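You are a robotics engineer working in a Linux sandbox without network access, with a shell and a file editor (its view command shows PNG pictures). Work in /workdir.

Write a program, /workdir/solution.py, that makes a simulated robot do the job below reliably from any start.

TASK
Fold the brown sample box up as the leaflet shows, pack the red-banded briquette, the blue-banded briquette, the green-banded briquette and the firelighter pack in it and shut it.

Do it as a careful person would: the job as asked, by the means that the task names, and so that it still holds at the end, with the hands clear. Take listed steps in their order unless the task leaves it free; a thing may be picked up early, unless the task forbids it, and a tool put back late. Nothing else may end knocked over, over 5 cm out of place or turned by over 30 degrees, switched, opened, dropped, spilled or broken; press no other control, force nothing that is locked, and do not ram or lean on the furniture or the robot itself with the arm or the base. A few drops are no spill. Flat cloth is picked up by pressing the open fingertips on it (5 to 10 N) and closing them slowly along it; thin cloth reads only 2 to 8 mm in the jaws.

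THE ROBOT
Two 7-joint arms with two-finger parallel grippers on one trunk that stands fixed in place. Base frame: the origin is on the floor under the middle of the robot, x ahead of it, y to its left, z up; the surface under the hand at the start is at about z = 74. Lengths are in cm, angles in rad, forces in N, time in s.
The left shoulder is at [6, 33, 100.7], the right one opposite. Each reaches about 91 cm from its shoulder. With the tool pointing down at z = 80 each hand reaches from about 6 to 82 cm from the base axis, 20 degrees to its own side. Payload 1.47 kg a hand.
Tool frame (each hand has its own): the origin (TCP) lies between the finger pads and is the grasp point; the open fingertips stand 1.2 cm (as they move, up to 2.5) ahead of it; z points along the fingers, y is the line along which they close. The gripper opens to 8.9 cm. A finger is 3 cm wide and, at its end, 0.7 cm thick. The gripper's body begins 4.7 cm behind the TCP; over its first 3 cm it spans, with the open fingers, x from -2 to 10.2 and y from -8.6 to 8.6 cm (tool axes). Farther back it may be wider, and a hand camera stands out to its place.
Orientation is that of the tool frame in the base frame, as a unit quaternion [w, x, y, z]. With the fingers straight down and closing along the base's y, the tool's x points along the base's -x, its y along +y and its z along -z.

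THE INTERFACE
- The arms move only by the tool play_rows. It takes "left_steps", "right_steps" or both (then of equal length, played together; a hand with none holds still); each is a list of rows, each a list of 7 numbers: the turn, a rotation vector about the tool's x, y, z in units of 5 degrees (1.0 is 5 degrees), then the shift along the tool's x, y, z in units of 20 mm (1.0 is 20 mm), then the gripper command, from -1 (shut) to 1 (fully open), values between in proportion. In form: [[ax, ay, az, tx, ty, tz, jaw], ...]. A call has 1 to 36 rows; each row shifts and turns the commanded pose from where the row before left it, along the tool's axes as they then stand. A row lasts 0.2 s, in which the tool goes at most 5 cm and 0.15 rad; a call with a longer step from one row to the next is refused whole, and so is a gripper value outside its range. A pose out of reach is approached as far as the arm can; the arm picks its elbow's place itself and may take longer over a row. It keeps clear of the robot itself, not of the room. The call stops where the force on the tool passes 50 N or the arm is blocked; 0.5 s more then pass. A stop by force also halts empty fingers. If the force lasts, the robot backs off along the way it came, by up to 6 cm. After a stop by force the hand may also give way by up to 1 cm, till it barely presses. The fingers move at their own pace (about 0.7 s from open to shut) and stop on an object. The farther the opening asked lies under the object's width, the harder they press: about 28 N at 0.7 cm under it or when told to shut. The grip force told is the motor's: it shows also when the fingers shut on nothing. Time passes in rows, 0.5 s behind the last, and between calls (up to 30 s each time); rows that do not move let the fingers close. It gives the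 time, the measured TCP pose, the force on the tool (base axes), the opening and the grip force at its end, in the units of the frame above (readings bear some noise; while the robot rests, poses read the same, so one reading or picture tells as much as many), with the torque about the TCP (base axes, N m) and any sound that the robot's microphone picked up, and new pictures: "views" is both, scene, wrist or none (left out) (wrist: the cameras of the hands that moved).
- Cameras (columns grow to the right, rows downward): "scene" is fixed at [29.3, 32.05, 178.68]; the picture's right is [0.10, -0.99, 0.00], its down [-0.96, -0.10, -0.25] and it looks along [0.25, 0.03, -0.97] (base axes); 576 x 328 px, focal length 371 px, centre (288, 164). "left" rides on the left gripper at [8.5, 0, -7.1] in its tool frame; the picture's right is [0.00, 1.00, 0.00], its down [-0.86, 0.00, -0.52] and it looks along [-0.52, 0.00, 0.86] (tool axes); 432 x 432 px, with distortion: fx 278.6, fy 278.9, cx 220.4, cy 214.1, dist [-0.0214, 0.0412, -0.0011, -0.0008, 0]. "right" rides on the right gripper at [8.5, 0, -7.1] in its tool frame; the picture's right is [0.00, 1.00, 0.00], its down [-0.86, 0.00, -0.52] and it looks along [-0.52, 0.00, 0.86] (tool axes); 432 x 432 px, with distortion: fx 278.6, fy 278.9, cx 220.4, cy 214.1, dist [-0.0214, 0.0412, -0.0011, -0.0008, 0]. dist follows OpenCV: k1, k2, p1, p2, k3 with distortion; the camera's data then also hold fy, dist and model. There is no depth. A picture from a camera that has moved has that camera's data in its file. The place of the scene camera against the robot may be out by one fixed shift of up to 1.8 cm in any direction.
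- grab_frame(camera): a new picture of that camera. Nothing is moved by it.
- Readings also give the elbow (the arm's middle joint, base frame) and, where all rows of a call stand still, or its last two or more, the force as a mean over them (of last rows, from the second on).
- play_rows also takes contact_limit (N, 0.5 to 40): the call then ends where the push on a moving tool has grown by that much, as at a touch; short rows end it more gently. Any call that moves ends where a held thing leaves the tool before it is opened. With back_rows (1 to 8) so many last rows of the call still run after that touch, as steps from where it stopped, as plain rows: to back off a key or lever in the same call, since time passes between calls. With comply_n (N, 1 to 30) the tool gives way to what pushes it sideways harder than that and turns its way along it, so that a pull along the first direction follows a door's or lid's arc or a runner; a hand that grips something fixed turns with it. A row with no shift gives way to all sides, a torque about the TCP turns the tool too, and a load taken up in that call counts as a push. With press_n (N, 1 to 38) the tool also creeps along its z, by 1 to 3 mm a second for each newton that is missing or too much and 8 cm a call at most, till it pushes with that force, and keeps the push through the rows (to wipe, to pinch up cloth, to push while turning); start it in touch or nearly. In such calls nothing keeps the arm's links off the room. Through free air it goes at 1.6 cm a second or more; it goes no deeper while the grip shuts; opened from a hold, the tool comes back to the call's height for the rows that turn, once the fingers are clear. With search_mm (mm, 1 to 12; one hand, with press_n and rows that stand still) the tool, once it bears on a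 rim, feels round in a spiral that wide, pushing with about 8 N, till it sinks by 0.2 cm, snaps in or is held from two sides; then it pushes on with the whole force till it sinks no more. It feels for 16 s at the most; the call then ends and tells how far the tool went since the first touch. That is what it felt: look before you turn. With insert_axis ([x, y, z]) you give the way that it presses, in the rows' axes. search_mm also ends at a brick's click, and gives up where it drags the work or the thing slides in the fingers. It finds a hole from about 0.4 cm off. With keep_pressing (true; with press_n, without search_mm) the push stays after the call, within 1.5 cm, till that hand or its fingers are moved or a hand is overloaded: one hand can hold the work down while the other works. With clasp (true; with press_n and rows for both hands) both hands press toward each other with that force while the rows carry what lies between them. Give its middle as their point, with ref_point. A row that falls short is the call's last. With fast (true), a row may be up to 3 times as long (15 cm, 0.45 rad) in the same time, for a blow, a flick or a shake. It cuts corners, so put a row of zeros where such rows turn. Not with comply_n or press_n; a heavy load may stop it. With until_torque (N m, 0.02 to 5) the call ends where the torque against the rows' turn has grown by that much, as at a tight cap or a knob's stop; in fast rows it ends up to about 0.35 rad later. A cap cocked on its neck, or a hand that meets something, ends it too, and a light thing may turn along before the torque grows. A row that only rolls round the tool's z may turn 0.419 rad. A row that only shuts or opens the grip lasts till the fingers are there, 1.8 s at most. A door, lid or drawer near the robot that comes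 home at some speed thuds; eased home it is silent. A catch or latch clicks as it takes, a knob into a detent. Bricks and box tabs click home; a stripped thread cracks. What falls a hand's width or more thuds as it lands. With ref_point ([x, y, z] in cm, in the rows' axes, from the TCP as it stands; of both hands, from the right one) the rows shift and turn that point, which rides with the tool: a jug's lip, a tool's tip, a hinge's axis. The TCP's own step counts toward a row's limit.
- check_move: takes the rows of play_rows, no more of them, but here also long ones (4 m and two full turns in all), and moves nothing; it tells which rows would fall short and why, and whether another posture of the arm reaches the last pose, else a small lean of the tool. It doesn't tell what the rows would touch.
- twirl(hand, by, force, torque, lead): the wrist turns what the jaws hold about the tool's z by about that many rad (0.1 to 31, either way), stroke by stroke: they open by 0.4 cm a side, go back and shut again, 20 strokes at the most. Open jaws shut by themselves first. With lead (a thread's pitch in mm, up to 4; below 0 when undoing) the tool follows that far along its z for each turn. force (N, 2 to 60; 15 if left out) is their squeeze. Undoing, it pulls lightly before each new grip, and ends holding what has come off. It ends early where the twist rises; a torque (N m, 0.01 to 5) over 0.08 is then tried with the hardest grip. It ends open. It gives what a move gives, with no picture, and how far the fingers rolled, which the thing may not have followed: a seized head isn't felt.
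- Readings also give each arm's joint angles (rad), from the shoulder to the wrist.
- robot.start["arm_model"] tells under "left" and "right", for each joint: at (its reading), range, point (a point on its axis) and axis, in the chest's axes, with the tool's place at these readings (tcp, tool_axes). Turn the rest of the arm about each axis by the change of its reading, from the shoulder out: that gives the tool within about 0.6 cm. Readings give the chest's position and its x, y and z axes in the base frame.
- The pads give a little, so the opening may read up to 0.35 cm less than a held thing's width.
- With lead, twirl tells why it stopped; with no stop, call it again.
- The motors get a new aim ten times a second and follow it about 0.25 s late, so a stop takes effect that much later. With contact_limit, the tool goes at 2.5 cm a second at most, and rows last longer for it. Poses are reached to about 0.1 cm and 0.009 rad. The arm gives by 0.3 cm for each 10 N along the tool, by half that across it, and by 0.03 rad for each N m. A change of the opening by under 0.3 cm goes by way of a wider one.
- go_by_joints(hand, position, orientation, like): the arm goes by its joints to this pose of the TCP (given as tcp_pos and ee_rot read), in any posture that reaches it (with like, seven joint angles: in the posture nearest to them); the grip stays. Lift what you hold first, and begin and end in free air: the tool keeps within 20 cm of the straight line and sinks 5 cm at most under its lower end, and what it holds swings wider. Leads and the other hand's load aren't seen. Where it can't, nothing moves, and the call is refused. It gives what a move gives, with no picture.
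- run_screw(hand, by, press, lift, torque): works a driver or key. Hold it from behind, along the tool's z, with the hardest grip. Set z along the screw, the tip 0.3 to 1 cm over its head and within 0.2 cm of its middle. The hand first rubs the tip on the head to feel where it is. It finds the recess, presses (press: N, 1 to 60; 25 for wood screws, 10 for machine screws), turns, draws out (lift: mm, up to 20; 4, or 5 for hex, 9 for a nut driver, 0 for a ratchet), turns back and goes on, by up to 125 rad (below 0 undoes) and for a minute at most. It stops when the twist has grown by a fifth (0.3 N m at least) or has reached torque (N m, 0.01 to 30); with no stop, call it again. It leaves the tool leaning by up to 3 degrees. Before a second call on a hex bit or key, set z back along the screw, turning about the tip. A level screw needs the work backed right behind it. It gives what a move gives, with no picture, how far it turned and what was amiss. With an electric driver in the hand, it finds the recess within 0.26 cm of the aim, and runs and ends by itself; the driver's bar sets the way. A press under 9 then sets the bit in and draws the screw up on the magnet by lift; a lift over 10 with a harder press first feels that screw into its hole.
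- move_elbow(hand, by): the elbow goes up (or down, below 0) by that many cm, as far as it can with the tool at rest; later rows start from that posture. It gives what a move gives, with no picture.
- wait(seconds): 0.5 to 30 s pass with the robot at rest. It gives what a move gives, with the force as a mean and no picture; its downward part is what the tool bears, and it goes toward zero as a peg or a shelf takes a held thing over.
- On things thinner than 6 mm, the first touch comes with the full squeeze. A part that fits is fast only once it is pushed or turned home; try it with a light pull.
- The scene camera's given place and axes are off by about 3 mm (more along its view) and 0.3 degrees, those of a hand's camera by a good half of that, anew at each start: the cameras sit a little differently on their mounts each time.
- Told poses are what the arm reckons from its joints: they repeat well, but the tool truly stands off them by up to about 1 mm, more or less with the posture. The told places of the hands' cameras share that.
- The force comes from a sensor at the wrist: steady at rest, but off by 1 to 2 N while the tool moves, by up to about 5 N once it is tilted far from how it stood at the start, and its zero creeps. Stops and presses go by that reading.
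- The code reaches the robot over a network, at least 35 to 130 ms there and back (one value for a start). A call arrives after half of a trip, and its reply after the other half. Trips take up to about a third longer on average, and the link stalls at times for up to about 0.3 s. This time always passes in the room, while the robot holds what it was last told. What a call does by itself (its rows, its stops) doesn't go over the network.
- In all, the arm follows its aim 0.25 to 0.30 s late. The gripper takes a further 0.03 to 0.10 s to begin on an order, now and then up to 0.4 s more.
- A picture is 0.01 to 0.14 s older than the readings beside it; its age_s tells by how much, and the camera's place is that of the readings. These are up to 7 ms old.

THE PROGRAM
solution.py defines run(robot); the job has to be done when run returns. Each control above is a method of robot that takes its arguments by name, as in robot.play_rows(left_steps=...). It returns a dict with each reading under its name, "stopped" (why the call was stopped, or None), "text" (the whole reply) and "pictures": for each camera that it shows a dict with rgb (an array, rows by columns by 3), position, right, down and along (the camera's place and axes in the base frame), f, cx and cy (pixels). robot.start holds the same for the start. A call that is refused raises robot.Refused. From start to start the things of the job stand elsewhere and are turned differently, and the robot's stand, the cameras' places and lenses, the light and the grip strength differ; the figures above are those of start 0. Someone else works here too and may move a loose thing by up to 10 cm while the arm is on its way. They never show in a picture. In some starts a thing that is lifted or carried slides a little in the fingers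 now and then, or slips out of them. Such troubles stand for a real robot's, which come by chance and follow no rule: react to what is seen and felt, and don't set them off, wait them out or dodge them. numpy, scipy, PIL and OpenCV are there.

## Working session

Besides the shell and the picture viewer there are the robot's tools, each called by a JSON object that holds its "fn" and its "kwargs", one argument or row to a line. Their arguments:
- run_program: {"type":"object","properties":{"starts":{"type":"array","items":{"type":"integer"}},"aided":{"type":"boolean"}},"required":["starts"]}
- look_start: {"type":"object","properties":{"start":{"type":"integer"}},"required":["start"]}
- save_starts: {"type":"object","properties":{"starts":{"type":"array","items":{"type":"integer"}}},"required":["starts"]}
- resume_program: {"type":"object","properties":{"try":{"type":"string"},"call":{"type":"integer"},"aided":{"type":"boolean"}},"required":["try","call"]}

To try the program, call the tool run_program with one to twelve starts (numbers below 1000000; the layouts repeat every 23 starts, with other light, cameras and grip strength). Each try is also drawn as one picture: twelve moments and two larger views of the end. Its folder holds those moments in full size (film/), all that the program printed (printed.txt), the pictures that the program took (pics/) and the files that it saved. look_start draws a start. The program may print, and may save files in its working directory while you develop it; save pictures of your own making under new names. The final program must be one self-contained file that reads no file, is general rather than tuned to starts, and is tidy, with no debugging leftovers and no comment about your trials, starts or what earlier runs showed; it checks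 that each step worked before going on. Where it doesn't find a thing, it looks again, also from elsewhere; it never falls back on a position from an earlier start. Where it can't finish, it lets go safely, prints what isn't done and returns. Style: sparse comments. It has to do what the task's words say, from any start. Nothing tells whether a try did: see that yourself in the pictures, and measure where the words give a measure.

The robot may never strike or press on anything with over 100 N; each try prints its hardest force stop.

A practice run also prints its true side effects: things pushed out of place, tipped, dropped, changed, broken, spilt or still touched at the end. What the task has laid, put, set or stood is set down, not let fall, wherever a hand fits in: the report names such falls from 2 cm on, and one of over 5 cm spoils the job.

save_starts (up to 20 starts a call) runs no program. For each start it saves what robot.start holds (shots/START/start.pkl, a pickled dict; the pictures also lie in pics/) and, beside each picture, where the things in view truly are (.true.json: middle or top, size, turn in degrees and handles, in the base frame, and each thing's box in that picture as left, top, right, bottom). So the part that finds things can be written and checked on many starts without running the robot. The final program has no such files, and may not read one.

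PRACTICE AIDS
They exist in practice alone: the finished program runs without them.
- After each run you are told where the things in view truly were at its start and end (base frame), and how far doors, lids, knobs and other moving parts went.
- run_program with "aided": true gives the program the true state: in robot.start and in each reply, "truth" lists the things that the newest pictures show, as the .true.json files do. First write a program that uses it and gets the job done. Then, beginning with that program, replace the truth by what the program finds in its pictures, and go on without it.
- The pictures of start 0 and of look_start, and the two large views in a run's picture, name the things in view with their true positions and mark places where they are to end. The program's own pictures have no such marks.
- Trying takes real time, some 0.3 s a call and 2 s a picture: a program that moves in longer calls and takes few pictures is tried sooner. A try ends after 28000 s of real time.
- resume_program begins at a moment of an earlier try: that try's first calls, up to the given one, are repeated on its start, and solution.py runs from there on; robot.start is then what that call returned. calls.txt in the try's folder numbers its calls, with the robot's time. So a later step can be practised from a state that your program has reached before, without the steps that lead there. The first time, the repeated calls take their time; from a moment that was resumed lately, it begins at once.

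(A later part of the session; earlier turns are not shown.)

```bash
cd /workdir && ls && cat src/a_core.py
```

```text
__pycache__
dev
pics
runs
shots
solution.py
src
start0
tab.py
tab2.py
tmp
import re

import cv2
import numpy as np
from scipy import ndimage, optimize
from scipy.spatial.transform import Rotation

HANDS = ("left", "right")
SHOULDER = {"left": np.array([6.0, 33.0]), "right": np.array([6.0, -33.0])}
TABLE = 74.0
OPEN = 8.9
CARD = 0.3
UP = np.array([0.0, 0.0, 1.0])


class Trouble(Exception):
    """A step that did not work out."""


def vec(*values):
    return np.array(values, float)


def unit(v):
    v = np.asarray(v, float)
    return v / np.linalg.norm(v)


def sin(deg):
    return np.sin(np.radians(deg))


def cos(deg):
    return np.cos(np.radians(deg))


def wrap(deg, period=360.0):
    return (deg + period / 2) % period - period / 2


def heading(v):
    return float(np.degrees(np.arctan2(v[1], v[0])))


def turn(axis, deg):
    return Rotation.from_rotvec(unit(axis) * np.radians(deg)).as_matrix()


def axes(z, x):
    """Tool axes with the fingers along z and the camera side toward x."""
    z = unit(z)
    x = unit(np.asarray(x, float) - z * np.dot(x, z))
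    return np.column_stack([x, np.cross(z, x), z])


def downward(yaw):
    return axes(-UP, (cos(yaw), sin(yaw), 0))


def tip_reach(width):
    """How far the fingertips stand ahead of the TCP at this opening."""
    return np.sqrt(5.5 ** 2 - (width / 2 - 0.85) ** 2) - 2.98


class Place:
    """A level frame on the table: u across, v along, z up from the table top."""

    def __init__(self, x, y, yaw):
        self.origin, self.yaw, self.R = vec(x, y, TABLE), float(yaw), turn(UP, yaw)

    def point(self, *p):
        return self.origin + self.R @ np.ravel(p)

    def way(self, *d):
        return self.R @ np.ravel(d)

    def local(self, p):
        return (np.asarray(p) - self.origin) @ self.R

    def tool(self, z, x):
        return axes(self.way(z), self.way(x))

    def pose(self, where, R, on_tool=(0, 0, 0), width=None):
        """The waypoint that puts a point of the tool at a place in this frame."""
        return self.point(where) - R @ np.asarray(on_tool, float), R, width


class Arms:
    """Turns waypoints into rows and keeps track of the commanded poses."""

    def __init__(self, robot):
        self.robot, self.last, self.heard = robot, robot.start, ""
        self.aim = {h: self.pose(h) for h in HANDS}
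        self.gap = {h: float(np.clip(self.width(h), 0, OPEN)) for h in HANDS}
        self.pressed = dict.fromkeys(HANDS, False)

    def pose(self, hand):
        w, x, y, z = self.last[hand + "_ee_rot"]
        return vec(*self.last[hand + "_tcp_pos"]), Rotation.from_quat([x, y, z, w]).as_matrix()

    def force(self, hand):
        return vec(*self.last[hand + "_ft_force"])

    def width(self, hand):
        return float(self.last[hand + "_grip_width"])

    def path(self, hand, way, step=4.0, spin=8.0):
        """One (position, axes, opening) for each row along the waypoints."""
        (p, R), gap, path = self.aim[hand], self.gap[hand], []
        for point in way:
            P = p if point[0] is None else np.asarray(point[0], float)
            Q = R if point[1] is None else point[1]
            goal = gap if len(point) < 3 or point[2] is None else point[2]
            twist = Rotation.from_matrix(R.T @ Q).as_rotvec()
            n = int(np.ceil(max(np.linalg.norm(P - p) / step, np.degrees(np.linalg.norm(twist)) / spin,
                                abs(goal - gap) / 2.5, 1) - 1e-6))
            for t in np.arange(1, n + 1) / n:
                path.append((p + (P - p) * t, R @ Rotation.from_rotvec(twist * t).as_matrix(), gap + (goal - gap) * t))
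            p, R, gap = P, Q, goal
        return path

    def rows(self, hand, path):
        (p, R), rows = self.aim[hand], []
        for P, Q, gap in path:
            twist = np.degrees(Rotation.from_matrix(R.T @ Q).as_rotvec())
            rows.append([float(a) for a in (*twist / 5, *(P - p) @ R / 2, np.clip(gap / OPEN * 2 - 1, -1, 1))])
            p, R = P, Q
        return rows

    def play(self, paths, carrying=False, **options):
        """Plays paths for one or both hands; returns why they were stopped, or None."""
        while any(paths.values()):
            n = min(36, max(map(len, paths.values())))
            part = {h: (p + [p[-1]] * n)[:n] for h, p in paths.items() if p}
            self.note(self.robot.play_rows(**{h + "_steps": self.rows(h, p) for h, p in part.items()}, **options))
            stopped = self.last["stopped"]
            row = re.search(r"row (\d+)", stopped or "")
            done = min(n, int(row[1])) if row else n
            for hand, path in part.items():
                p, R, self.gap[hand] = path[done - 1]
                miss, load = np.linalg.norm(p - self.pose(hand)[0]), np.linalg.norm(self.force(hand))
                adrift = self.last["stopped"] or "press_n" in options or (miss > 0.25 and load < 2)
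                self.aim[hand] = self.pose(hand) if adrift else (p, R)
                if not (stopped or "press_n" in options or self.pressed[hand]) and miss > 1.8 + 0.09 * load:
                    self.aim[hand] = self.pose(hand)
                    stopped = f"the {hand} hand fell {miss:.1f} cm short"
                self.pressed[hand] = "press_n" in options
            if not stopped:
                paths = {h: p[n:] for h, p in paths.items()}
            elif "held thing left" in stopped and not carrying:
                paths = {h: self.path(h, (part[h] + paths[h][n:])[done - 1:], 4.9, 8.5) for h in part}
            else:
                return stopped
        return None

    def note(self, reply):
        self.last = reply
        self.heard += reply["text"]

    def move(self, hand, *way, step=4.0, spin=8.0, **options):
        stopped = self.play({hand: self.path(hand, way, step, spin)}, **options)
        if stopped:
            raise Trouble(stopped)

    def shift(self, hand, by, width=None, **options):
        self.move(hand, (self.aim[hand][0] + by, None, width), **options)

    def rest(self, hand, rows=3, width=None, **options):
        self.move(hand, *[(None, None, self.gap[hand] if width is None else width)] * rows, **options)

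    def touch(self, hand, by, limit=3.0, step=0.2):
        """Feels along a line; tells whether something was met."""
        path = self.path(hand, [(self.aim[hand][0] + by, None)], step)
        return bool(self.play({hand: path}, contact_limit=limit))

    def joints(self, hand):
        return vec(*self.last[hand + "_joint angles"])

    def posture(self, hand, p, R):
        """Joint angles for a pose, with the elbow upright over the line from shoulder to wrist."""
        model, side = self.robot.start["arm_model"][hand], -1 if hand == "left" else 1
        chest, frame = vec(*self.last["chest position"]), np.array(self.last["chest axes"])
        bearing = heading(p[:2] - 15 * R[:2, 2] - SHOULDER[hand])
        seed = np.radians([side * bearing, 0, 0, 100, 0, 90, side * wrap(bearing - self.lean(R)[1])])

        def error(q):
            P, Q = vec(*model["tcp"]), Rotation.from_matrix(np.transpose(model["tool_axes"]))
            for axis, point, angle in list(zip(model["axis"], model["point"], q - model["at"]))[::-1]:
                spin = Rotation.from_rotvec(vec(*axis) * angle)
                P, Q = spin.apply(P - point) + point, spin * Q
            return np.r_[P - frame @ (p - chest), 20 * (Q * Rotation.from_matrix(frame @ R).inv()).as_rotvec(), q[2]]

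        low, high = np.transpose(model["range"]) + [[0.1], [-0.1]]
        return optimize.least_squares(error, np.clip(seed, low + 0.01, high - 0.01), bounds=(low, high), max_nfev=40).x

    def straighten(self, hand, p, R):
        """Goes by joints to a pose in free air, unless the arm is there in a good posture."""
        like = self.posture(hand, p, R)
        if np.abs(like - self.joints(hand)).max() > 0.45 or np.linalg.norm(p - self.pose(hand)[0]) > 1.0:
            x, y, z, w = Rotation.from_matrix(R).as_quat()
            try:
                self.note(self.robot.go_by_joints(hand=hand, position=p.tolist(), orientation=[w, x, y, z],
                                                  like=like.tolist()))
            except self.robot.Refused:
                return
            self.aim[hand] = self.pose(hand)

    @staticmethod
    def lean(R):
        """A tool's tilt from straight down, and the yaw of its camera."""
        lean = Rotation.align_vectors([R[:, 2]], [-UP])[0]
        return lean.as_rotvec(), heading(lean.inv().apply(R[:, 0]))

    def across(self, hand, P, Q):
        """Waypoints straight to a pose, rolling the way that the wrist allows."""
        p, R = self.aim[hand]
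        (lean0, yaw0), (lean1, yaw1) = self.lean(R), self.lean(Q)
        near0 = heading(p[:2] - 15 * R[:2, 2] - SHOULDER[hand])
        near0 += np.degrees(self.joints(hand)[6]) * (1 if hand == "left" else -1)
        near1 = heading(P[:2] - 15 * Q[:2, 2] - SHOULDER[hand])
        yaw0, yaw1 = near0 + wrap(yaw0 - near0), near1 + wrap(yaw1 - near1)
        angle = np.hypot(yaw1 - yaw0, np.degrees(np.linalg.norm(lean1 - lean0)))
        n = int(np.ceil(max(np.linalg.norm(P - p) / 4.5, angle / 7.8, 1)))
        return [(p + (P - p) * t, Rotation.from_rotvec(lean0 + (lean1 - lean0) * t).as_matrix()
                 @ downward(yaw0 + (yaw1 - yaw0) * t)) for t in np.arange(1, n + 1) / n]

    def travel(self, hand, goal, height=14.0, **options):
        """Up, across at no less than this height, and down to a waypoint."""
        (p, R), (P, Q), width = self.aim[hand], goal[:2], goal[2] if len(goal) > 2 else None
        if p[2] < TABLE + height - 0.1:
            self.move(hand, (vec(p[0], p[1], TABLE + height), R), **options)
        top = vec(P[0], P[1], max(P[2], TABLE + height))
        stopped = self.play({hand: self.path(hand, self.across(hand, top, Q) + [(top, Q, width)], 4.6, 8.4)}, **options)
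        if stopped and "short" not in stopped:
            raise Trouble(stopped)
        self.straighten(hand, top, Q)
        if np.linalg.norm(P - self.aim[hand][0]) > 0.05 or stopped:
            self.move(hand, (top, Q, width), (P, Q), **options)

    def picture(self, camera):
        return self.robot.grab_frame(camera=camera)["pictures"][camera]
```

```bash
cd /workdir && cat src/d_fold.py dev/dbg.py dev/b.sh dev/log.sh dev/f1.py dev/f2.py
```

```text
class Flap:
    """A panel that swings about a crease from `flat` toward `up`, pushed from behind by shut fingers."""

    def __init__(self, box, crease, flat, length, camera, up=UP):
        self.box, self.crease, self.length = box, vec(*crease), length
        self.flat, self.up, self.camera = vec(*flat), vec(*up), vec(*camera)

    def ways(self, angle):
        """Along the panel, and out of its back."""
        return self.flat * cos(angle) + self.up * sin(angle), self.flat * sin(angle) - self.up * cos(angle)

    def finger(self, angle, tilt, depth, slide=0.0, clear=0.0, width=0.0):
        """The waypoint for this angle, with the tip `depth` past the edge and `slide` toward the camera."""
        along, back = self.ways(angle)
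        z = -self.up * cos(tilt) - self.flat * sin(tilt)
        ahead = self.up * sin(tilt) - self.flat * cos(tilt)
        if angle + tilt < 90:
            tip = self.length * along + CARD / 2 * back + depth * z - 1.2 * ahead
        else:
            corners = [0.6 * ahead, -0.6 * ahead, 1.2 * ahead - 1.05 * z, -1.2 * ahead - 1.05 * z]
            tip = (self.length - depth) * along + (CARD / 2 - min(c @ back for c in corners)) * back
        where = self.crease + tip + slide * self.camera + clear * self.flat - width / 2 * ahead
        return self.box.pose(where, self.box.tool(z, self.camera), (0, 0, tip_reach(width)), width)


def ramp(x, *pairs):
    return float(np.interp(x, *zip(*pairs)))

import builtins
_log=open('log.txt','w')
np.set_printoptions(precision=2, suppress=True, linewidth=200)
def print(*a,**k): builtins.print(*a,**k,file=_log,flush=True)
SH={'right side':'RS','left side':'LS','right front ear':'RFE','left front ear':'LFE','right back ear':'RBE','left back ear':'LBE','front wall':'FW','wall top':'WT','inner wall':'IW','back wall':'BW','lid':'LID','lid flap':'FLAP','left lid wing':'LW','right lid wing':'RW'}
def truth(a): return {t['name']:t for t in a.last.get('truth',[])}
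def tbox(a):
    b=truth(a)['brown sample box']; return Place(b['centre'][0],b['centre'][1],b['yaw'])
def tr(a,tag='',box=None,keys=None):
    T=truth(a); o=[]; b=T.get('brown sample box')
    if b: o.append(f"box({b['centre'][0]},{b['centre'][1]},{b['yaw']:.0f}"+(f" tilt{b['tilt']}" if b['tilt'] else '')+')')
    for k,v in SH.items():
        t=T.get('brown sample box '+k)
        if t and (abs(t['now'])>=1.5 if keys is None else v in keys.split()): o.append(f"{v}={t['now']:.0f}")
    for h in HANDS:
        f=a.force(h)
        if np.linalg.norm(f)>.8: o.append(h[0]+'F'+str(np.round(f@box.R if box else f,1)))
    snd=[l for l in a.last['text'].split('\n') if 'sound' in l or 'heard' in l or 'click' in l]
    print(f"{a.last['clock']:.0f}s",tag,' '.join(o),*snd)
_note=Arms.note
def note(self,reply):
    _note(self,reply)
    m=re.findall(r'[^.\n]*(?:lick|hud|rack|sound|hear)[^.\n]*',reply['text'])
    if m or reply['stopped']: print('   >>',reply['stopped'],m)
Arms.note=note
_play=Arms.play
def play(self,paths,*x,**o):
    s=_play(self,paths,*x,**o)
    if s and 'short' in s:
        print('TEXT',self.last['text'][:60],'...',self.last['text'][-260:].replace('\n',' | '))
        for h in HANDS: print(h,self.pose(h)[0],np.degrees(self.last[h+'_joint angles']).round(),self.last[h+'_elbow'])
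        for h,p in paths.items():
            print('goal',h,p[-1][0])
            try: print('CHECK',self.robot.check_move(**{h+'_steps':self.rows(h,p[-1:])})['text'])
            except Exception as e: print(e)
    return s
Arms.play=play
_st=Arms.straighten
def st(self,hand,p,R):
    q=self.joints(hand); t=self.last['clock']; _st(self,hand,p,R)
    if self.last['clock']!=t: print('   straighten',hand,np.degrees(q).round(),'->',np.degrees(self.joints(hand)).round(),f"{self.last['clock']-t:.1f}s miss",np.linalg.norm(p-self.pose(hand)[0]).round(2))
Arms.straighten=st
#!/bin/bash
cd /workdir; cat src/a_core.py src/d_fold.py dev/dbg.py "$@" > solution.py; python3 -m py_compile solution.py; date
#!/bin/bash
cd /workdir; d=$(ls -d runs/* | sort -t/ -k2 -n | tail -1); echo $d; date; grep -v 'as much as was asked.*\[\]' $d/log.txt | sed -E 's/ (RS|LS|LFE|RFE|FW|WT|IW|LBE|RBE)=(8[5-9]|9[0-5])\b//g' | cut -c1-${W:-220}; tail -1 $d/printed.txt 2>/dev/null | cut -c1-300; tail -1 $d/calls.txt

def press(a,hand,box,u,v,force,cam):
    R=box.tool((0,0,-1),cam)
    a.travel(hand,box.pose((u,v,1.2),R,(0,0,1.2),OPEN),8)
    if not a.touch(hand,-1.6*UP): raise Trouble('no card')
    a.rest(hand,6,press_n=force,keep_pressing=True)

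def drag(a,hand,goal,cam,at=(0,4),force=8):
    for k in range(5):
        box=tbox(a); d=goal.origin-box.origin; dy=wrap(goal.yaw-box.yaw)
        if np.linalg.norm(d)<.35 and abs(dy)<1.5: break
        if k==0: press(a,hand,box,*at,force,cam); box=tbox(a)
        p,R=a.pose(hand); loc=box.local(p); m=goal.point(loc)-p
        m=m@R; m=R@(m*vec(1.6,1.2,0))
        a.move(hand,(p+m,turn(UP,1.2*dy)@R),step=1.2,spin=3,press_n=force,keep_pressing=True)
        tr(a,'drag'); print('  moved',a.pose(hand)[0]-p,'at',tbox(a).local(a.pose(hand)[0]))
    a.shift(hand,2*UP)
    return tbox(a)

def enter(a,hand,goal,back=4.5):
    p,R,w=goal
    a.travel(hand,(p-back*R[:,2],R,w),9)
    if a.touch(hand,back*R[:,2],5,.5): raise Trouble('blocked')

def side(a,box,s,top=175):
    hand='right' if s>0 else 'left'
    f=Flap(box,(s*10.15,-7.0,.15),(s,0,0),4.92,(0,1,0))
    def at(t,clear=0): return f.finger(t,ramp(t,(70,30),(140,15)),ramp(t,(60,2.3),(100,1.2)),ramp(t,(60,0),(110,7)),clear)
    enter(a,hand,at(0,.7)); tr(a,'ready',box)
    for ts in (range(0,31,5),range(37,136,7),(140,145,150,155),(160,165,170),(175,180)):
        a.move(hand,*[at(t,-.2*(t<60)) for t in ts],step=.9); tr(a,f'side {ts[-1]}',box)
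    a.move(hand,at(150),at(130),at(110),(at(100)[0]+box.way(s*2.5,0,3),None),step=1.5); tr(a,'free',box)

def ear(a,box,s,e,sg=80,top=150):
    hand='right' if s>0 else 'left'
    ax=vec(s*cos(sg),0,sin(sg)); n=vec(-s*sin(sg),0,cos(sg)); o=vec(0,e,0)
    R=box.tool(-ax,(0,1,0)); h=vec(s*10.15,e*7.07,.15)
    def at(t,r=3.8,up=0):
        d=o*cos(t)+n*sin(t); m=o*sin(t)-n*cos(t)
        sup=1.5*abs(sin(t))+1.1*abs(cos(t))+.15
        return box.pose(h+r*d+sup*m+(up+np.interp(t,(0,60),(2.6,1.2)))*ax,R,(0,0,2.45),0)
    a.travel(hand,at(-35,up=4),9); 
    a.move(hand,at(-35),step=2)
    for ts in (range(-20,91,10),list(range(100,top,10))+[top]*3):
        a.move(hand,*[at(t) for t in ts],step=1); tr(a,f'ear {ts[-1]}',box)
    a.move(hand,at(top-25),at(top-50),at(top-65),at(top-75,up=5.5),step=1.5); tr(a,'free',box)

def pinch(a,box,s,v=3.5,force=12):
    hand='right' if s>0 else 'left'
    R=box.tool((0,0,-1),(0,1,0))
    def at(u,z,w): return box.pose((s*u,v,z),R,(0,0,tip_reach(w)),w)
    a.travel(hand,at(11.4,6.5,5.5),9)
    a.move(hand,at(11.4,.9,5.5),at(10.15,.8,1.2),at(10.15,.8,1.2),step=1.5)
    if not a.touch(hand,-1.0*UP): raise Trouble('no base')
    a.rest(hand,4,width=0,press_n=force,keep_pressing=True)
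    a.rest(hand,3,press_n=force,keep_pressing=True)

def carry(a,hand,box,goal,**o):
    p,R=a.aim[hand]; loc=box.local(p); rel=box.R.T@R; way=[]
    n=int(abs(goal.yaw-box.yaw)/6)+1
    for t in np.arange(1,n+1)/n:
        m=Place(*(box.origin+(goal.origin-box.origin)*t)[:2],box.yaw+(goal.yaw-box.yaw)*t)
        way.append((m.point(loc),m.R@rel))
    a.move(hand,*way,step=1.5,**o)

def front(a,box,hand='right'):
    f=Flap(box,(0,-7.4,.15),(0,-1,0),10.2,(-1,0,0))
    def at(t,clear=0): return f.finger(t,ramp(t,(60,30),(90,10)),2.3,ramp(t,(60,2),(85,-5)),clear)
    enter(a,hand,at(0,.8)); tr(a,'ready',box)
    a.move(hand,*[at(t,-.25*(t<60)) for t in range(0,96,5)],step=1); tr(a,'up',box)
    def roll(t):
        k=min(t*.8,88)
        f=Flap(box,(0,-7.4+.67*sin(k),5.07+.67*cos(k)),UP,4.6,(-1,0,0),(0,1,0))
        return f.finger(t,ramp(t,(0,80),(60,90),(120,90),(160,97)),ramp(t,(140,1.2),(170,.7)),-5)
    for fs in (range(15,90,8),(90,95,100,105,110,115,120),(110,100,90)):
        a.move(hand,*[roll(f) for f in fs],step=.4); tr(a,f'roll {fs[-1]}',box)
    def jaws(t,tilt,w=None,r=3.3):
        q=vec(-6.73+r*sin(t)-.15*cos(t),5.07+r*cos(t)+.15*sin(t))
        w=(q[0]+7.6)/cos(tilt) if w is None else w
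        return box.pose((5,*q),box.tool((0,sin(tilt),-cos(tilt)),(-1,0,0)),(0,w/2,tip_reach(w)),w)
    box=tbox(a)
    a.move(hand,*[jaws(90,0,w) for w in np.arange(.5,5.6,.5)]); tr(a,'open',box)
    a.move(hand,jaws(90,15,5.5),jaws(90,25,5.5),jaws(95,25),*[jaws(f,ramp(f,(110,25),(155,0)),r=ramp(f,(100,3.5),(150,4.3))) for f in range(100,157,7)],step=.4,spin=4); tr(a,f'jaws {a.width(hand)}',box)
    def clamp(v,tilt=0,z=.8,w=0): return box.pose((5,v,z),box.tool((0,sin(tilt),-cos(tilt)),(-1,0,0)),(0,0,2.5),w)
    def st(t): tr(a,f'{t} w={a.width(hand)} {box.local(a.pose(hand)[0]+2.5*a.pose(hand)[1][:,2])}',box)
    a.move(hand,clamp(-6.6,-8,.3,2.2),clamp(-6.6,-8,.3,2.2),step=.3,spin=3); st('low')
    for k in range(3):
        a.move(hand,*[clamp(-7.5,-8,.5)]*3,step=.3,spin=3); st('clamp')
        for t in (-3,2,7,12):
            a.move(hand,clamp(-7.4,t,.9),clamp(-7.4,t,.9),step=.3,spin=3); st(f'rock {t}')
            if a.width(hand)<1.1: break
        if a.width(hand)<1.1: break
    a.picture('right')
    if a.width(hand)>1.1:
        a.move(hand,clamp(-6.8,0,.6),step=.3,spin=3)
        a.note(a.robot.twirl(hand=hand,by=.1,force=60)); st('twirl'); print(a.last['text'][-400:]); a.aim[hand]=a.pose(hand)
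    p=a.aim[hand]; a.move(hand,(None,None,3),(None,None,3)); a.shift(hand,-7*p[1][:,2]); tr(a,'free',box); a.picture('right')

def seat(a,box,u=5.3):
    R=box.tool((0,0,-1),(-1,0,0))
    a.travel('right',box.pose((u,-7.1,6.2),R,(0,0,2.45),0),9)
    if not a.touch('right',-1.5*UP): raise Trouble('no wall')
    a.rest('right',6,press_n=22); tr(a,f'seat {box.local(a.pose("right")[0])}',box)
    a.shift('right',4*UP)

def let_go(a,hand,w=3.5,up=8):
    a.shift(hand,.4*UP); a.rest(hand,2,width=w); a.shift(hand,up*UP)

def pinch_front(a,hand,box,u,cam,force=12):
    R=box.tool((0,0,-1),cam)
    def at(z,w): return box.pose((u,-7.07,z),R,(0,0,tip_reach(w)),w)
    a.travel(hand,at(6.5,4),10)
    a.move(hand,at(1.0,4),at(.9,1.6),at(.9,1.6),step=1.5)
    if not a.touch(hand,-1.1*UP): raise Trouble('no base')
    a.rest(hand,4,width=0,press_n=force,keep_pressing=True)
    a.rest(hand,3,press_n=force,keep_pressing=True)

class Held:
    def __init__(self,a,hand,box):
        a.shift(hand,.4*UP)
        p,R=a.pose(hand); a.aim[hand]=p,R; self.loc=box.local(p); self.rel=box.R.T@R
    def at(self,m,k=0):
        edge=vec(0,-7.55,0); P=turn((1,0,0),k)
        return m.point(edge+P@(self.loc-edge)+min(.5,k/10)*UP),m.R@P@self.rel

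def swing(a,hand,h,box,goal,pitch=12):
    n=int(abs(goal.yaw-box.yaw)/6)+1
    mid=[Place(*(box.origin+(goal.origin-box.origin)*t)[:2],box.yaw+(goal.yaw-box.yaw)*t) for t in np.arange(n+1)/n]
    a.move(hand,h.at(box,pitch/2),*[h.at(m,pitch) for m in mid],step=2.5,carrying=True)

def back(a,box,held,pitch=12,edge=13.5,rho=9.2,top=96,t0=30):
    hand='right'
    def at(t,clear=0):
        tilt=ramp(t,(30,48),(60,60)); R=box.tool((sin(tilt),0,-cos(tilt)),(0,1,0))
        return box.pose((-edge-clear,7.4+rho*cos(t),rho*sin(t)),R,(-1.5,1.2*np.sign(R[2,1]),2.45-ramp(t,(30,3.2),(60,2.5))),0)
    a.travel(hand,at(t0,4),16); a.move(hand,at(t0),step=1); tr(a,'ready',box)
    a.move('left',held.at(box,pitch/2),held.at(box,0),step=1,spin=3); a.rest('left',7,press_n=14,keep_pressing=True); tr(a,'down',box)
    for ts in (range(t0+5,61,5),range(65,86,5),list(range(90,top,5))+[top,top]):
        a.move(hand,*[at(t) for t in ts],step=2.2); tr(a,f'back {ts[-1]}',box)
    a.move(hand,*[at(t) for t in range(top-7,69,-7)],at(70,1.5),at(70,4.5),step=2); tr(a,'free',box)

def squeeze(a,box,s):
    hand='right' if s>0 else 'left'
    R=box.tool((0,0,-1),(0,1,0))
    def at(v,z,w,out=.4): return box.pose((s*(10.3+out-w/2),v,z),R,(0,0,tip_reach(w)),w)
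    a.travel(hand,at(10.8,6.5,3.5),9)
    a.move(hand,at(10.8,2.4,3.5),at(3.0,2.4,3.5),step=1.2)
    a.move(hand,*[at(3,2.4,w,.05) for w in (3,2.5,2,1.5,1.5,1.5)]); tr(a,f'squeezed {a.width(hand)}',box)
    a.move(hand,*[at(3,2.4,w) for w in (2.5,3.5,4.5,4.5)],at(3,7,4.5),step=1.5); tr(a,'free',box)

def flatten(a,box,hand='right',u=-5):
    def at(t,r=10,off=0):
        R=box.tool((ramp(t,(0,0),(40,.35)),-ramp(t,(0,0),(40,.15))*-1,-1),(-1,0,0))
        return box.pose((u,7.4+r*cos(t)-off*sin(t),.3+r*sin(t)+off*cos(t)),R,(0,0,2.45),0)
    a.travel(hand,at(75),22)
    a.move(hand,*[at(t,off=.6) for t in range(70,-1,-7)],step=1.5); tr(a,'flat',box)
    a.rest(hand,8,press_n=22,keep_pressing=True); tr(a,f'held {box.local(a.pose(hand)[0])}',box)

def hold(a,hand,box,u,v,cam,force=22):
    R=box.tool((0,0,-1),cam)
    a.travel(hand,box.pose((u,v,1.5),R,(0,0,2.45),0),9)
    if not a.touch(hand,-2*UP,6): raise Trouble('no card')
    a.rest(hand,6,press_n=force,keep_pressing=True)

def wing(a,box,s,top=170):
    hand='left' if s>0 else 'right'
    f=Flap(box,(s*9.68,22.8,.15),(s,0,0),4.15,(0,-1,0))
    def at(t,clear=0): return f.finger(t,ramp(t,(70,30),(140,15)),ramp(t,(60,2.2),(100,1.1)),ramp(t,(60,0),(110,4)),clear)
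    enter(a,hand,at(0,.7)); tr(a,'ready',box)
    for ts in (range(0,61,6),range(67,136,8),(142,150,158,165),(top,top,top)):
        a.move(hand,*[at(t,-.2*(t<60)) for t in ts],step=.9); tr(a,f'wing {ts[-1]}',box)
    a.move(hand,at(150),at(130),at(110),at(90),(at(80)[0]+box.way(s*2,0,3),None),step=1.5); tr(a,'free',box)

def flap(a,box,hand='right',top=100,u=-5):
    f=Flap(box,(u,26.18,.15),(0,1,0),3.97,(1,0,0))
    def at(t,clear=0): return f.finger(t,24,ramp(t,(60,2.2),(100,1.1)),0,clear)
    enter(a,hand,at(0,.7)); tr(a,'ready',box)
    for ts in (range(0,61,6),list(range(67,top,8))+[top,top]):
        a.move(hand,*[at(t,-.2*(t<60)) for t in ts],step=.9); tr(a,f'flap {ts[-1]}',box)
    a.move(hand,at(80),at(60),at(40),(at(35)[0]+box.way(0,1,4),None),step=1.5); tr(a,'free',box)

def pack(a,box,name,u):
    t=START[name]; yaw=wrap(t['yaw'],180); R=downward(yaw); c=vec(*t['centre'][:2],TABLE)
    def at(z,w): return c+(z+tip_reach(w))*UP,R,w
    a.travel('left',at(5,6.5),12)
    z=.9 if 'briq' in name else .8
    a.move('left',at(z+.4,6.5),at(z,4.2),(None,None,2.5),(None,None,2.5),(None,None,2.5),step=2); w=a.width('left')
    f0=a.force('left')
    R2=box.tool((0,0,-1),(0,-1,0))
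    def to(h,w=2.5): return box.pose((u,.2,.3+z+h),R2,(0,0,tip_reach(3.5)),w)
    a.travel('left',to(7),11.5,carrying=True); a.rest('left',3); print(name,w,a.width('left'),'weight',a.force('left'))
    a.move('left',to(.5),step=1.5); a.touch('left',-.8*UP,4); tr(a,f'down {box.local(a.pose("left")[0])}',box)
    a.rest('left',3,width=w+.7); a.shift('left',7*UP,step=1.5)
    print([(k[:5],box.local(vec(*v['centre']))) for k,v in truth(a).items() if 'briq' in k or 'pack' in k])
START={'red-banded briquette':dict(centre=[46.5,36.4],yaw=-24),'blue-banded briquette':dict(centre=[53.5,46.6],yaw=-35),'green-banded briquette':dict(centre=[66.3,36.1],yaw=-9),'firelighter pack':dict(centre=[70.2,46.2],yaw=-40)}
```

```bash
cd /workdir && cat dev/e10.py dev/e14.py dev/e16.py dev/cam.py dev/mont.py; ls runs | tail -5; ls runs/037_start0 runs/037_start0/pics | head -60
```

```text
def run(robot):
    a=Arms(robot); box=tbox(a); tr(a)
    a.travel('right',(vec(42,-12,92),downward(0),0))
    box=drag(a,'left',Place(43.3,14.3,-90),(-1,0,0),(-3,7))
    press(a,'left',box,-4,1.5,15,(-1,0,0)); box=tbox(a); tr(a,'hold',box)
    side(a,box,1)
    a.shift('left',3*UP)
    a.travel('left',(vec(42,36,90),downward(0),0))
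    press(a,'right',box,5,1.5,15,(1,0,0)); box=tbox(a); tr(a,'pressed',box)
    side(a,box,-1)
    for e in (-1,1): ear(a,box,-1,e)
    pinch(a,box,-1); box=tbox(a); tr(a,'pinched',box); print(box.local(a.pose('left')[0]),a.width('left'))
    a.shift('right',9*UP)
    for e in (1,-1): ear(a,box,1,e)
    a.picture('scene')
    carry(a,'left',box,Place(48,14.3,-90),press_n=3); a.rest('left',5,press_n=12,keep_pressing=True); box=tbox(a); tr(a,'moved',box)
    front(a,box)
    a.picture('scene')

def run(robot):
    a=Arms(robot); box=tbox(a); tr(a)
    squeeze(a,box,1)
    R=box.tool((0,0,-1),(0,-1,0))
    a.travel('right',box.pose((5.3,-7.1,6.2),box.tool((0,0,-1),(1,0,0)),(0,0,2.45),0),9); a.touch('right',-1.5*UP); a.rest('right',6,press_n=16,keep_pressing=True)
    let_go(a,'left'); box=tbox(a)
    squeeze(a,box,-1)
    a.shift('right',3*UP)
    a.travel('right',(vec(40,-15,94),downward(0),0)); box=tbox(a)
    pinch_front(a,'left',box,0,(-1,0,0)); box=tbox(a); tr(a,f'pinched {a.width("left")}',box)
    h=Held(a,'left',box); goal=Place(59.5,14.5,-270)
    swing(a,'left',h,box,goal); tr(a,'turned',box)
    back(a,goal,h); box=tbox(a)
    flatten(a,box)
    let_go(a,'left'); box=tbox(a); tr(a,'left off',box)
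    wing(a,box,1)
    a.picture('scene')
    hold(a,'left',box,6,16.5,(0,-1,0)) if 0 else None

def run(robot):
    a=Arms(robot); box=tbox(a); tr(a); a.pressed['right']=True
    a.shift('right',4*UP); a.travel('right',(vec(38,-12,100),downward(0),0),12); a.travel('left',(vec(42,30,100),downward(0),0),12)
    hold(a,'left',box,4,17,(1,0,0)); box=tbox(a); tr(a,'held',box)
    wing(a,box,-1)
    flap(a,box)
    a.travel('right',(vec(38,-15,92),downward(0),0),14)
    a.shift('left',4*UP); box=tbox(a)
    pinch_front(a,'left',box,0,(-1,0,0)); box=tbox(a); tr(a,f'pinched {a.width("left")}',box)
    h=Held(a,'left',box); goal=Place(49.5,14.5,90)
    swing(a,'left',h,box,goal)
    back(a,goal,h,edge=9.85); box=tbox(a)
    a.travel('right',(vec(38,-15,92),downward(0),0),14)
    let_go(a,'left'); box=tbox(a); tr(a,'left off',box)
    for n,u in (('firelighter pack',-6.4),('red-banded briquette',6.5),('blue-banded briquette',2.4),('green-banded briquette',-1.7)):
        pack(a,box,n,u)
    a.travel('left',(vec(55,36,96),downward(0),0),14); tr(a,'packed')
    a.picture('scene')
import numpy as np, cv2, json
def load(path):
    c=json.load(open(path[:-4]+'.json')); c['rgb']=cv2.imread(path)[:,:,::-1].copy(); return c
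def proj(c,P):
    P=np.asarray(P,float); d=P-np.array(c['position']); z=d@np.array(c['along']); x=d@np.array(c['right'])/z; y=d@np.array(c['down'])/z
    if 'dist' in c:
        k1,k2,p1,p2,k3=c['dist']; r=x*x+y*y; g=1+k1*r+k2*r*r+k3*r**3
        x,y=x*g+2*p1*x*y+p2*(r+2*x*x), y*g+p1*(r+2*y*y)+2*p2*x*y
    return np.stack([c['f']*x+c['cx'],c.get('fy',c['f'])*y+c['cy']],-1)
def rect(c,o,a,b,ra,rb,s,grid=1,gain=1):
    A,Bb=np.meshgrid(np.arange(ra[0],ra[1],1/s),np.arange(rb[0],rb[1],1/s))
    uv=proj(c,np.array(o)+A[...,None]*np.array(a)+Bb[...,None]*np.array(b)).astype(np.float32)
    im=cv2.remap(c['rgb'],uv[...,0]-.5,uv[...,1]-.5,cv2.INTER_CUBIC)
    im=np.clip(im*float(gain),0,255).astype(np.uint8)
    if grid:
        ov=im.copy()
        for t in range(int(np.ceil(ra[0])),int(ra[1])+1,grid):
            X=int((t-ra[0])*s); cv2.line(ov,(X,0),(X,im.shape[0]),(255,255,0) if t%5==0 else (0,255,255),1)
        for t in range(int(np.ceil(rb[0])),int(rb[1])+1,grid):
            Y=int((t-rb[0])*s); cv2.line(ov,(0,Y),(im.shape[1],Y),(255,255,0) if t%5==0 else (0,255,255),1)
        im=cv2.addWeighted(im,.75,ov,.25,0)
        for t in range(int(np.ceil(ra[0]/5))*5,int(ra[1])+1,5): cv2.putText(im,str(t),(int((t-ra[0])*s),12),0,.5,(255,0,0),1)
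        for t in range(int(np.ceil(rb[0]/5))*5,int(rb[1])+1,5): cv2.putText(im,str(t),(0,int((t-rb[0])*s)),0,.5,(255,0,0),1)
    return im
import sys
from PIL import Image
# mont.py out cols scale [rot] files...
out,cols,sc=sys.argv[1],int(sys.argv[2]),float(sys.argv[3]); f=sys.argv[4:]; rot=0
if f[0]=='rot': rot=180; f=f[1:]
ims=[Image.open(a).convert('RGB') for a in f]
ims=[(i.rotate(rot) if 'scene' not in a else i).resize((int(i.width*sc),int(i.height*sc)),Image.LANCZOS) for i,a in zip(ims,f)]
w=max(i.width for i in ims);h=max(i.height for i in ims)
W=Image.new('RGB',(w*cols,h*((len(ims)+cols-1)//cols)))
for k,i in enumerate(ims): W.paste(i,((k%cols)*w,(k//cols)*h))
W.save(out)
033_start0
034_start0
035_start0
036_start0
037_start0
runs/037_start0:
calls.txt
film
film.png
log.txt
pics
printed.txt
solution.py

runs/037_start0/pics:
162_scene.json
162_scene.png
277_scene.json
277_scene.png
```

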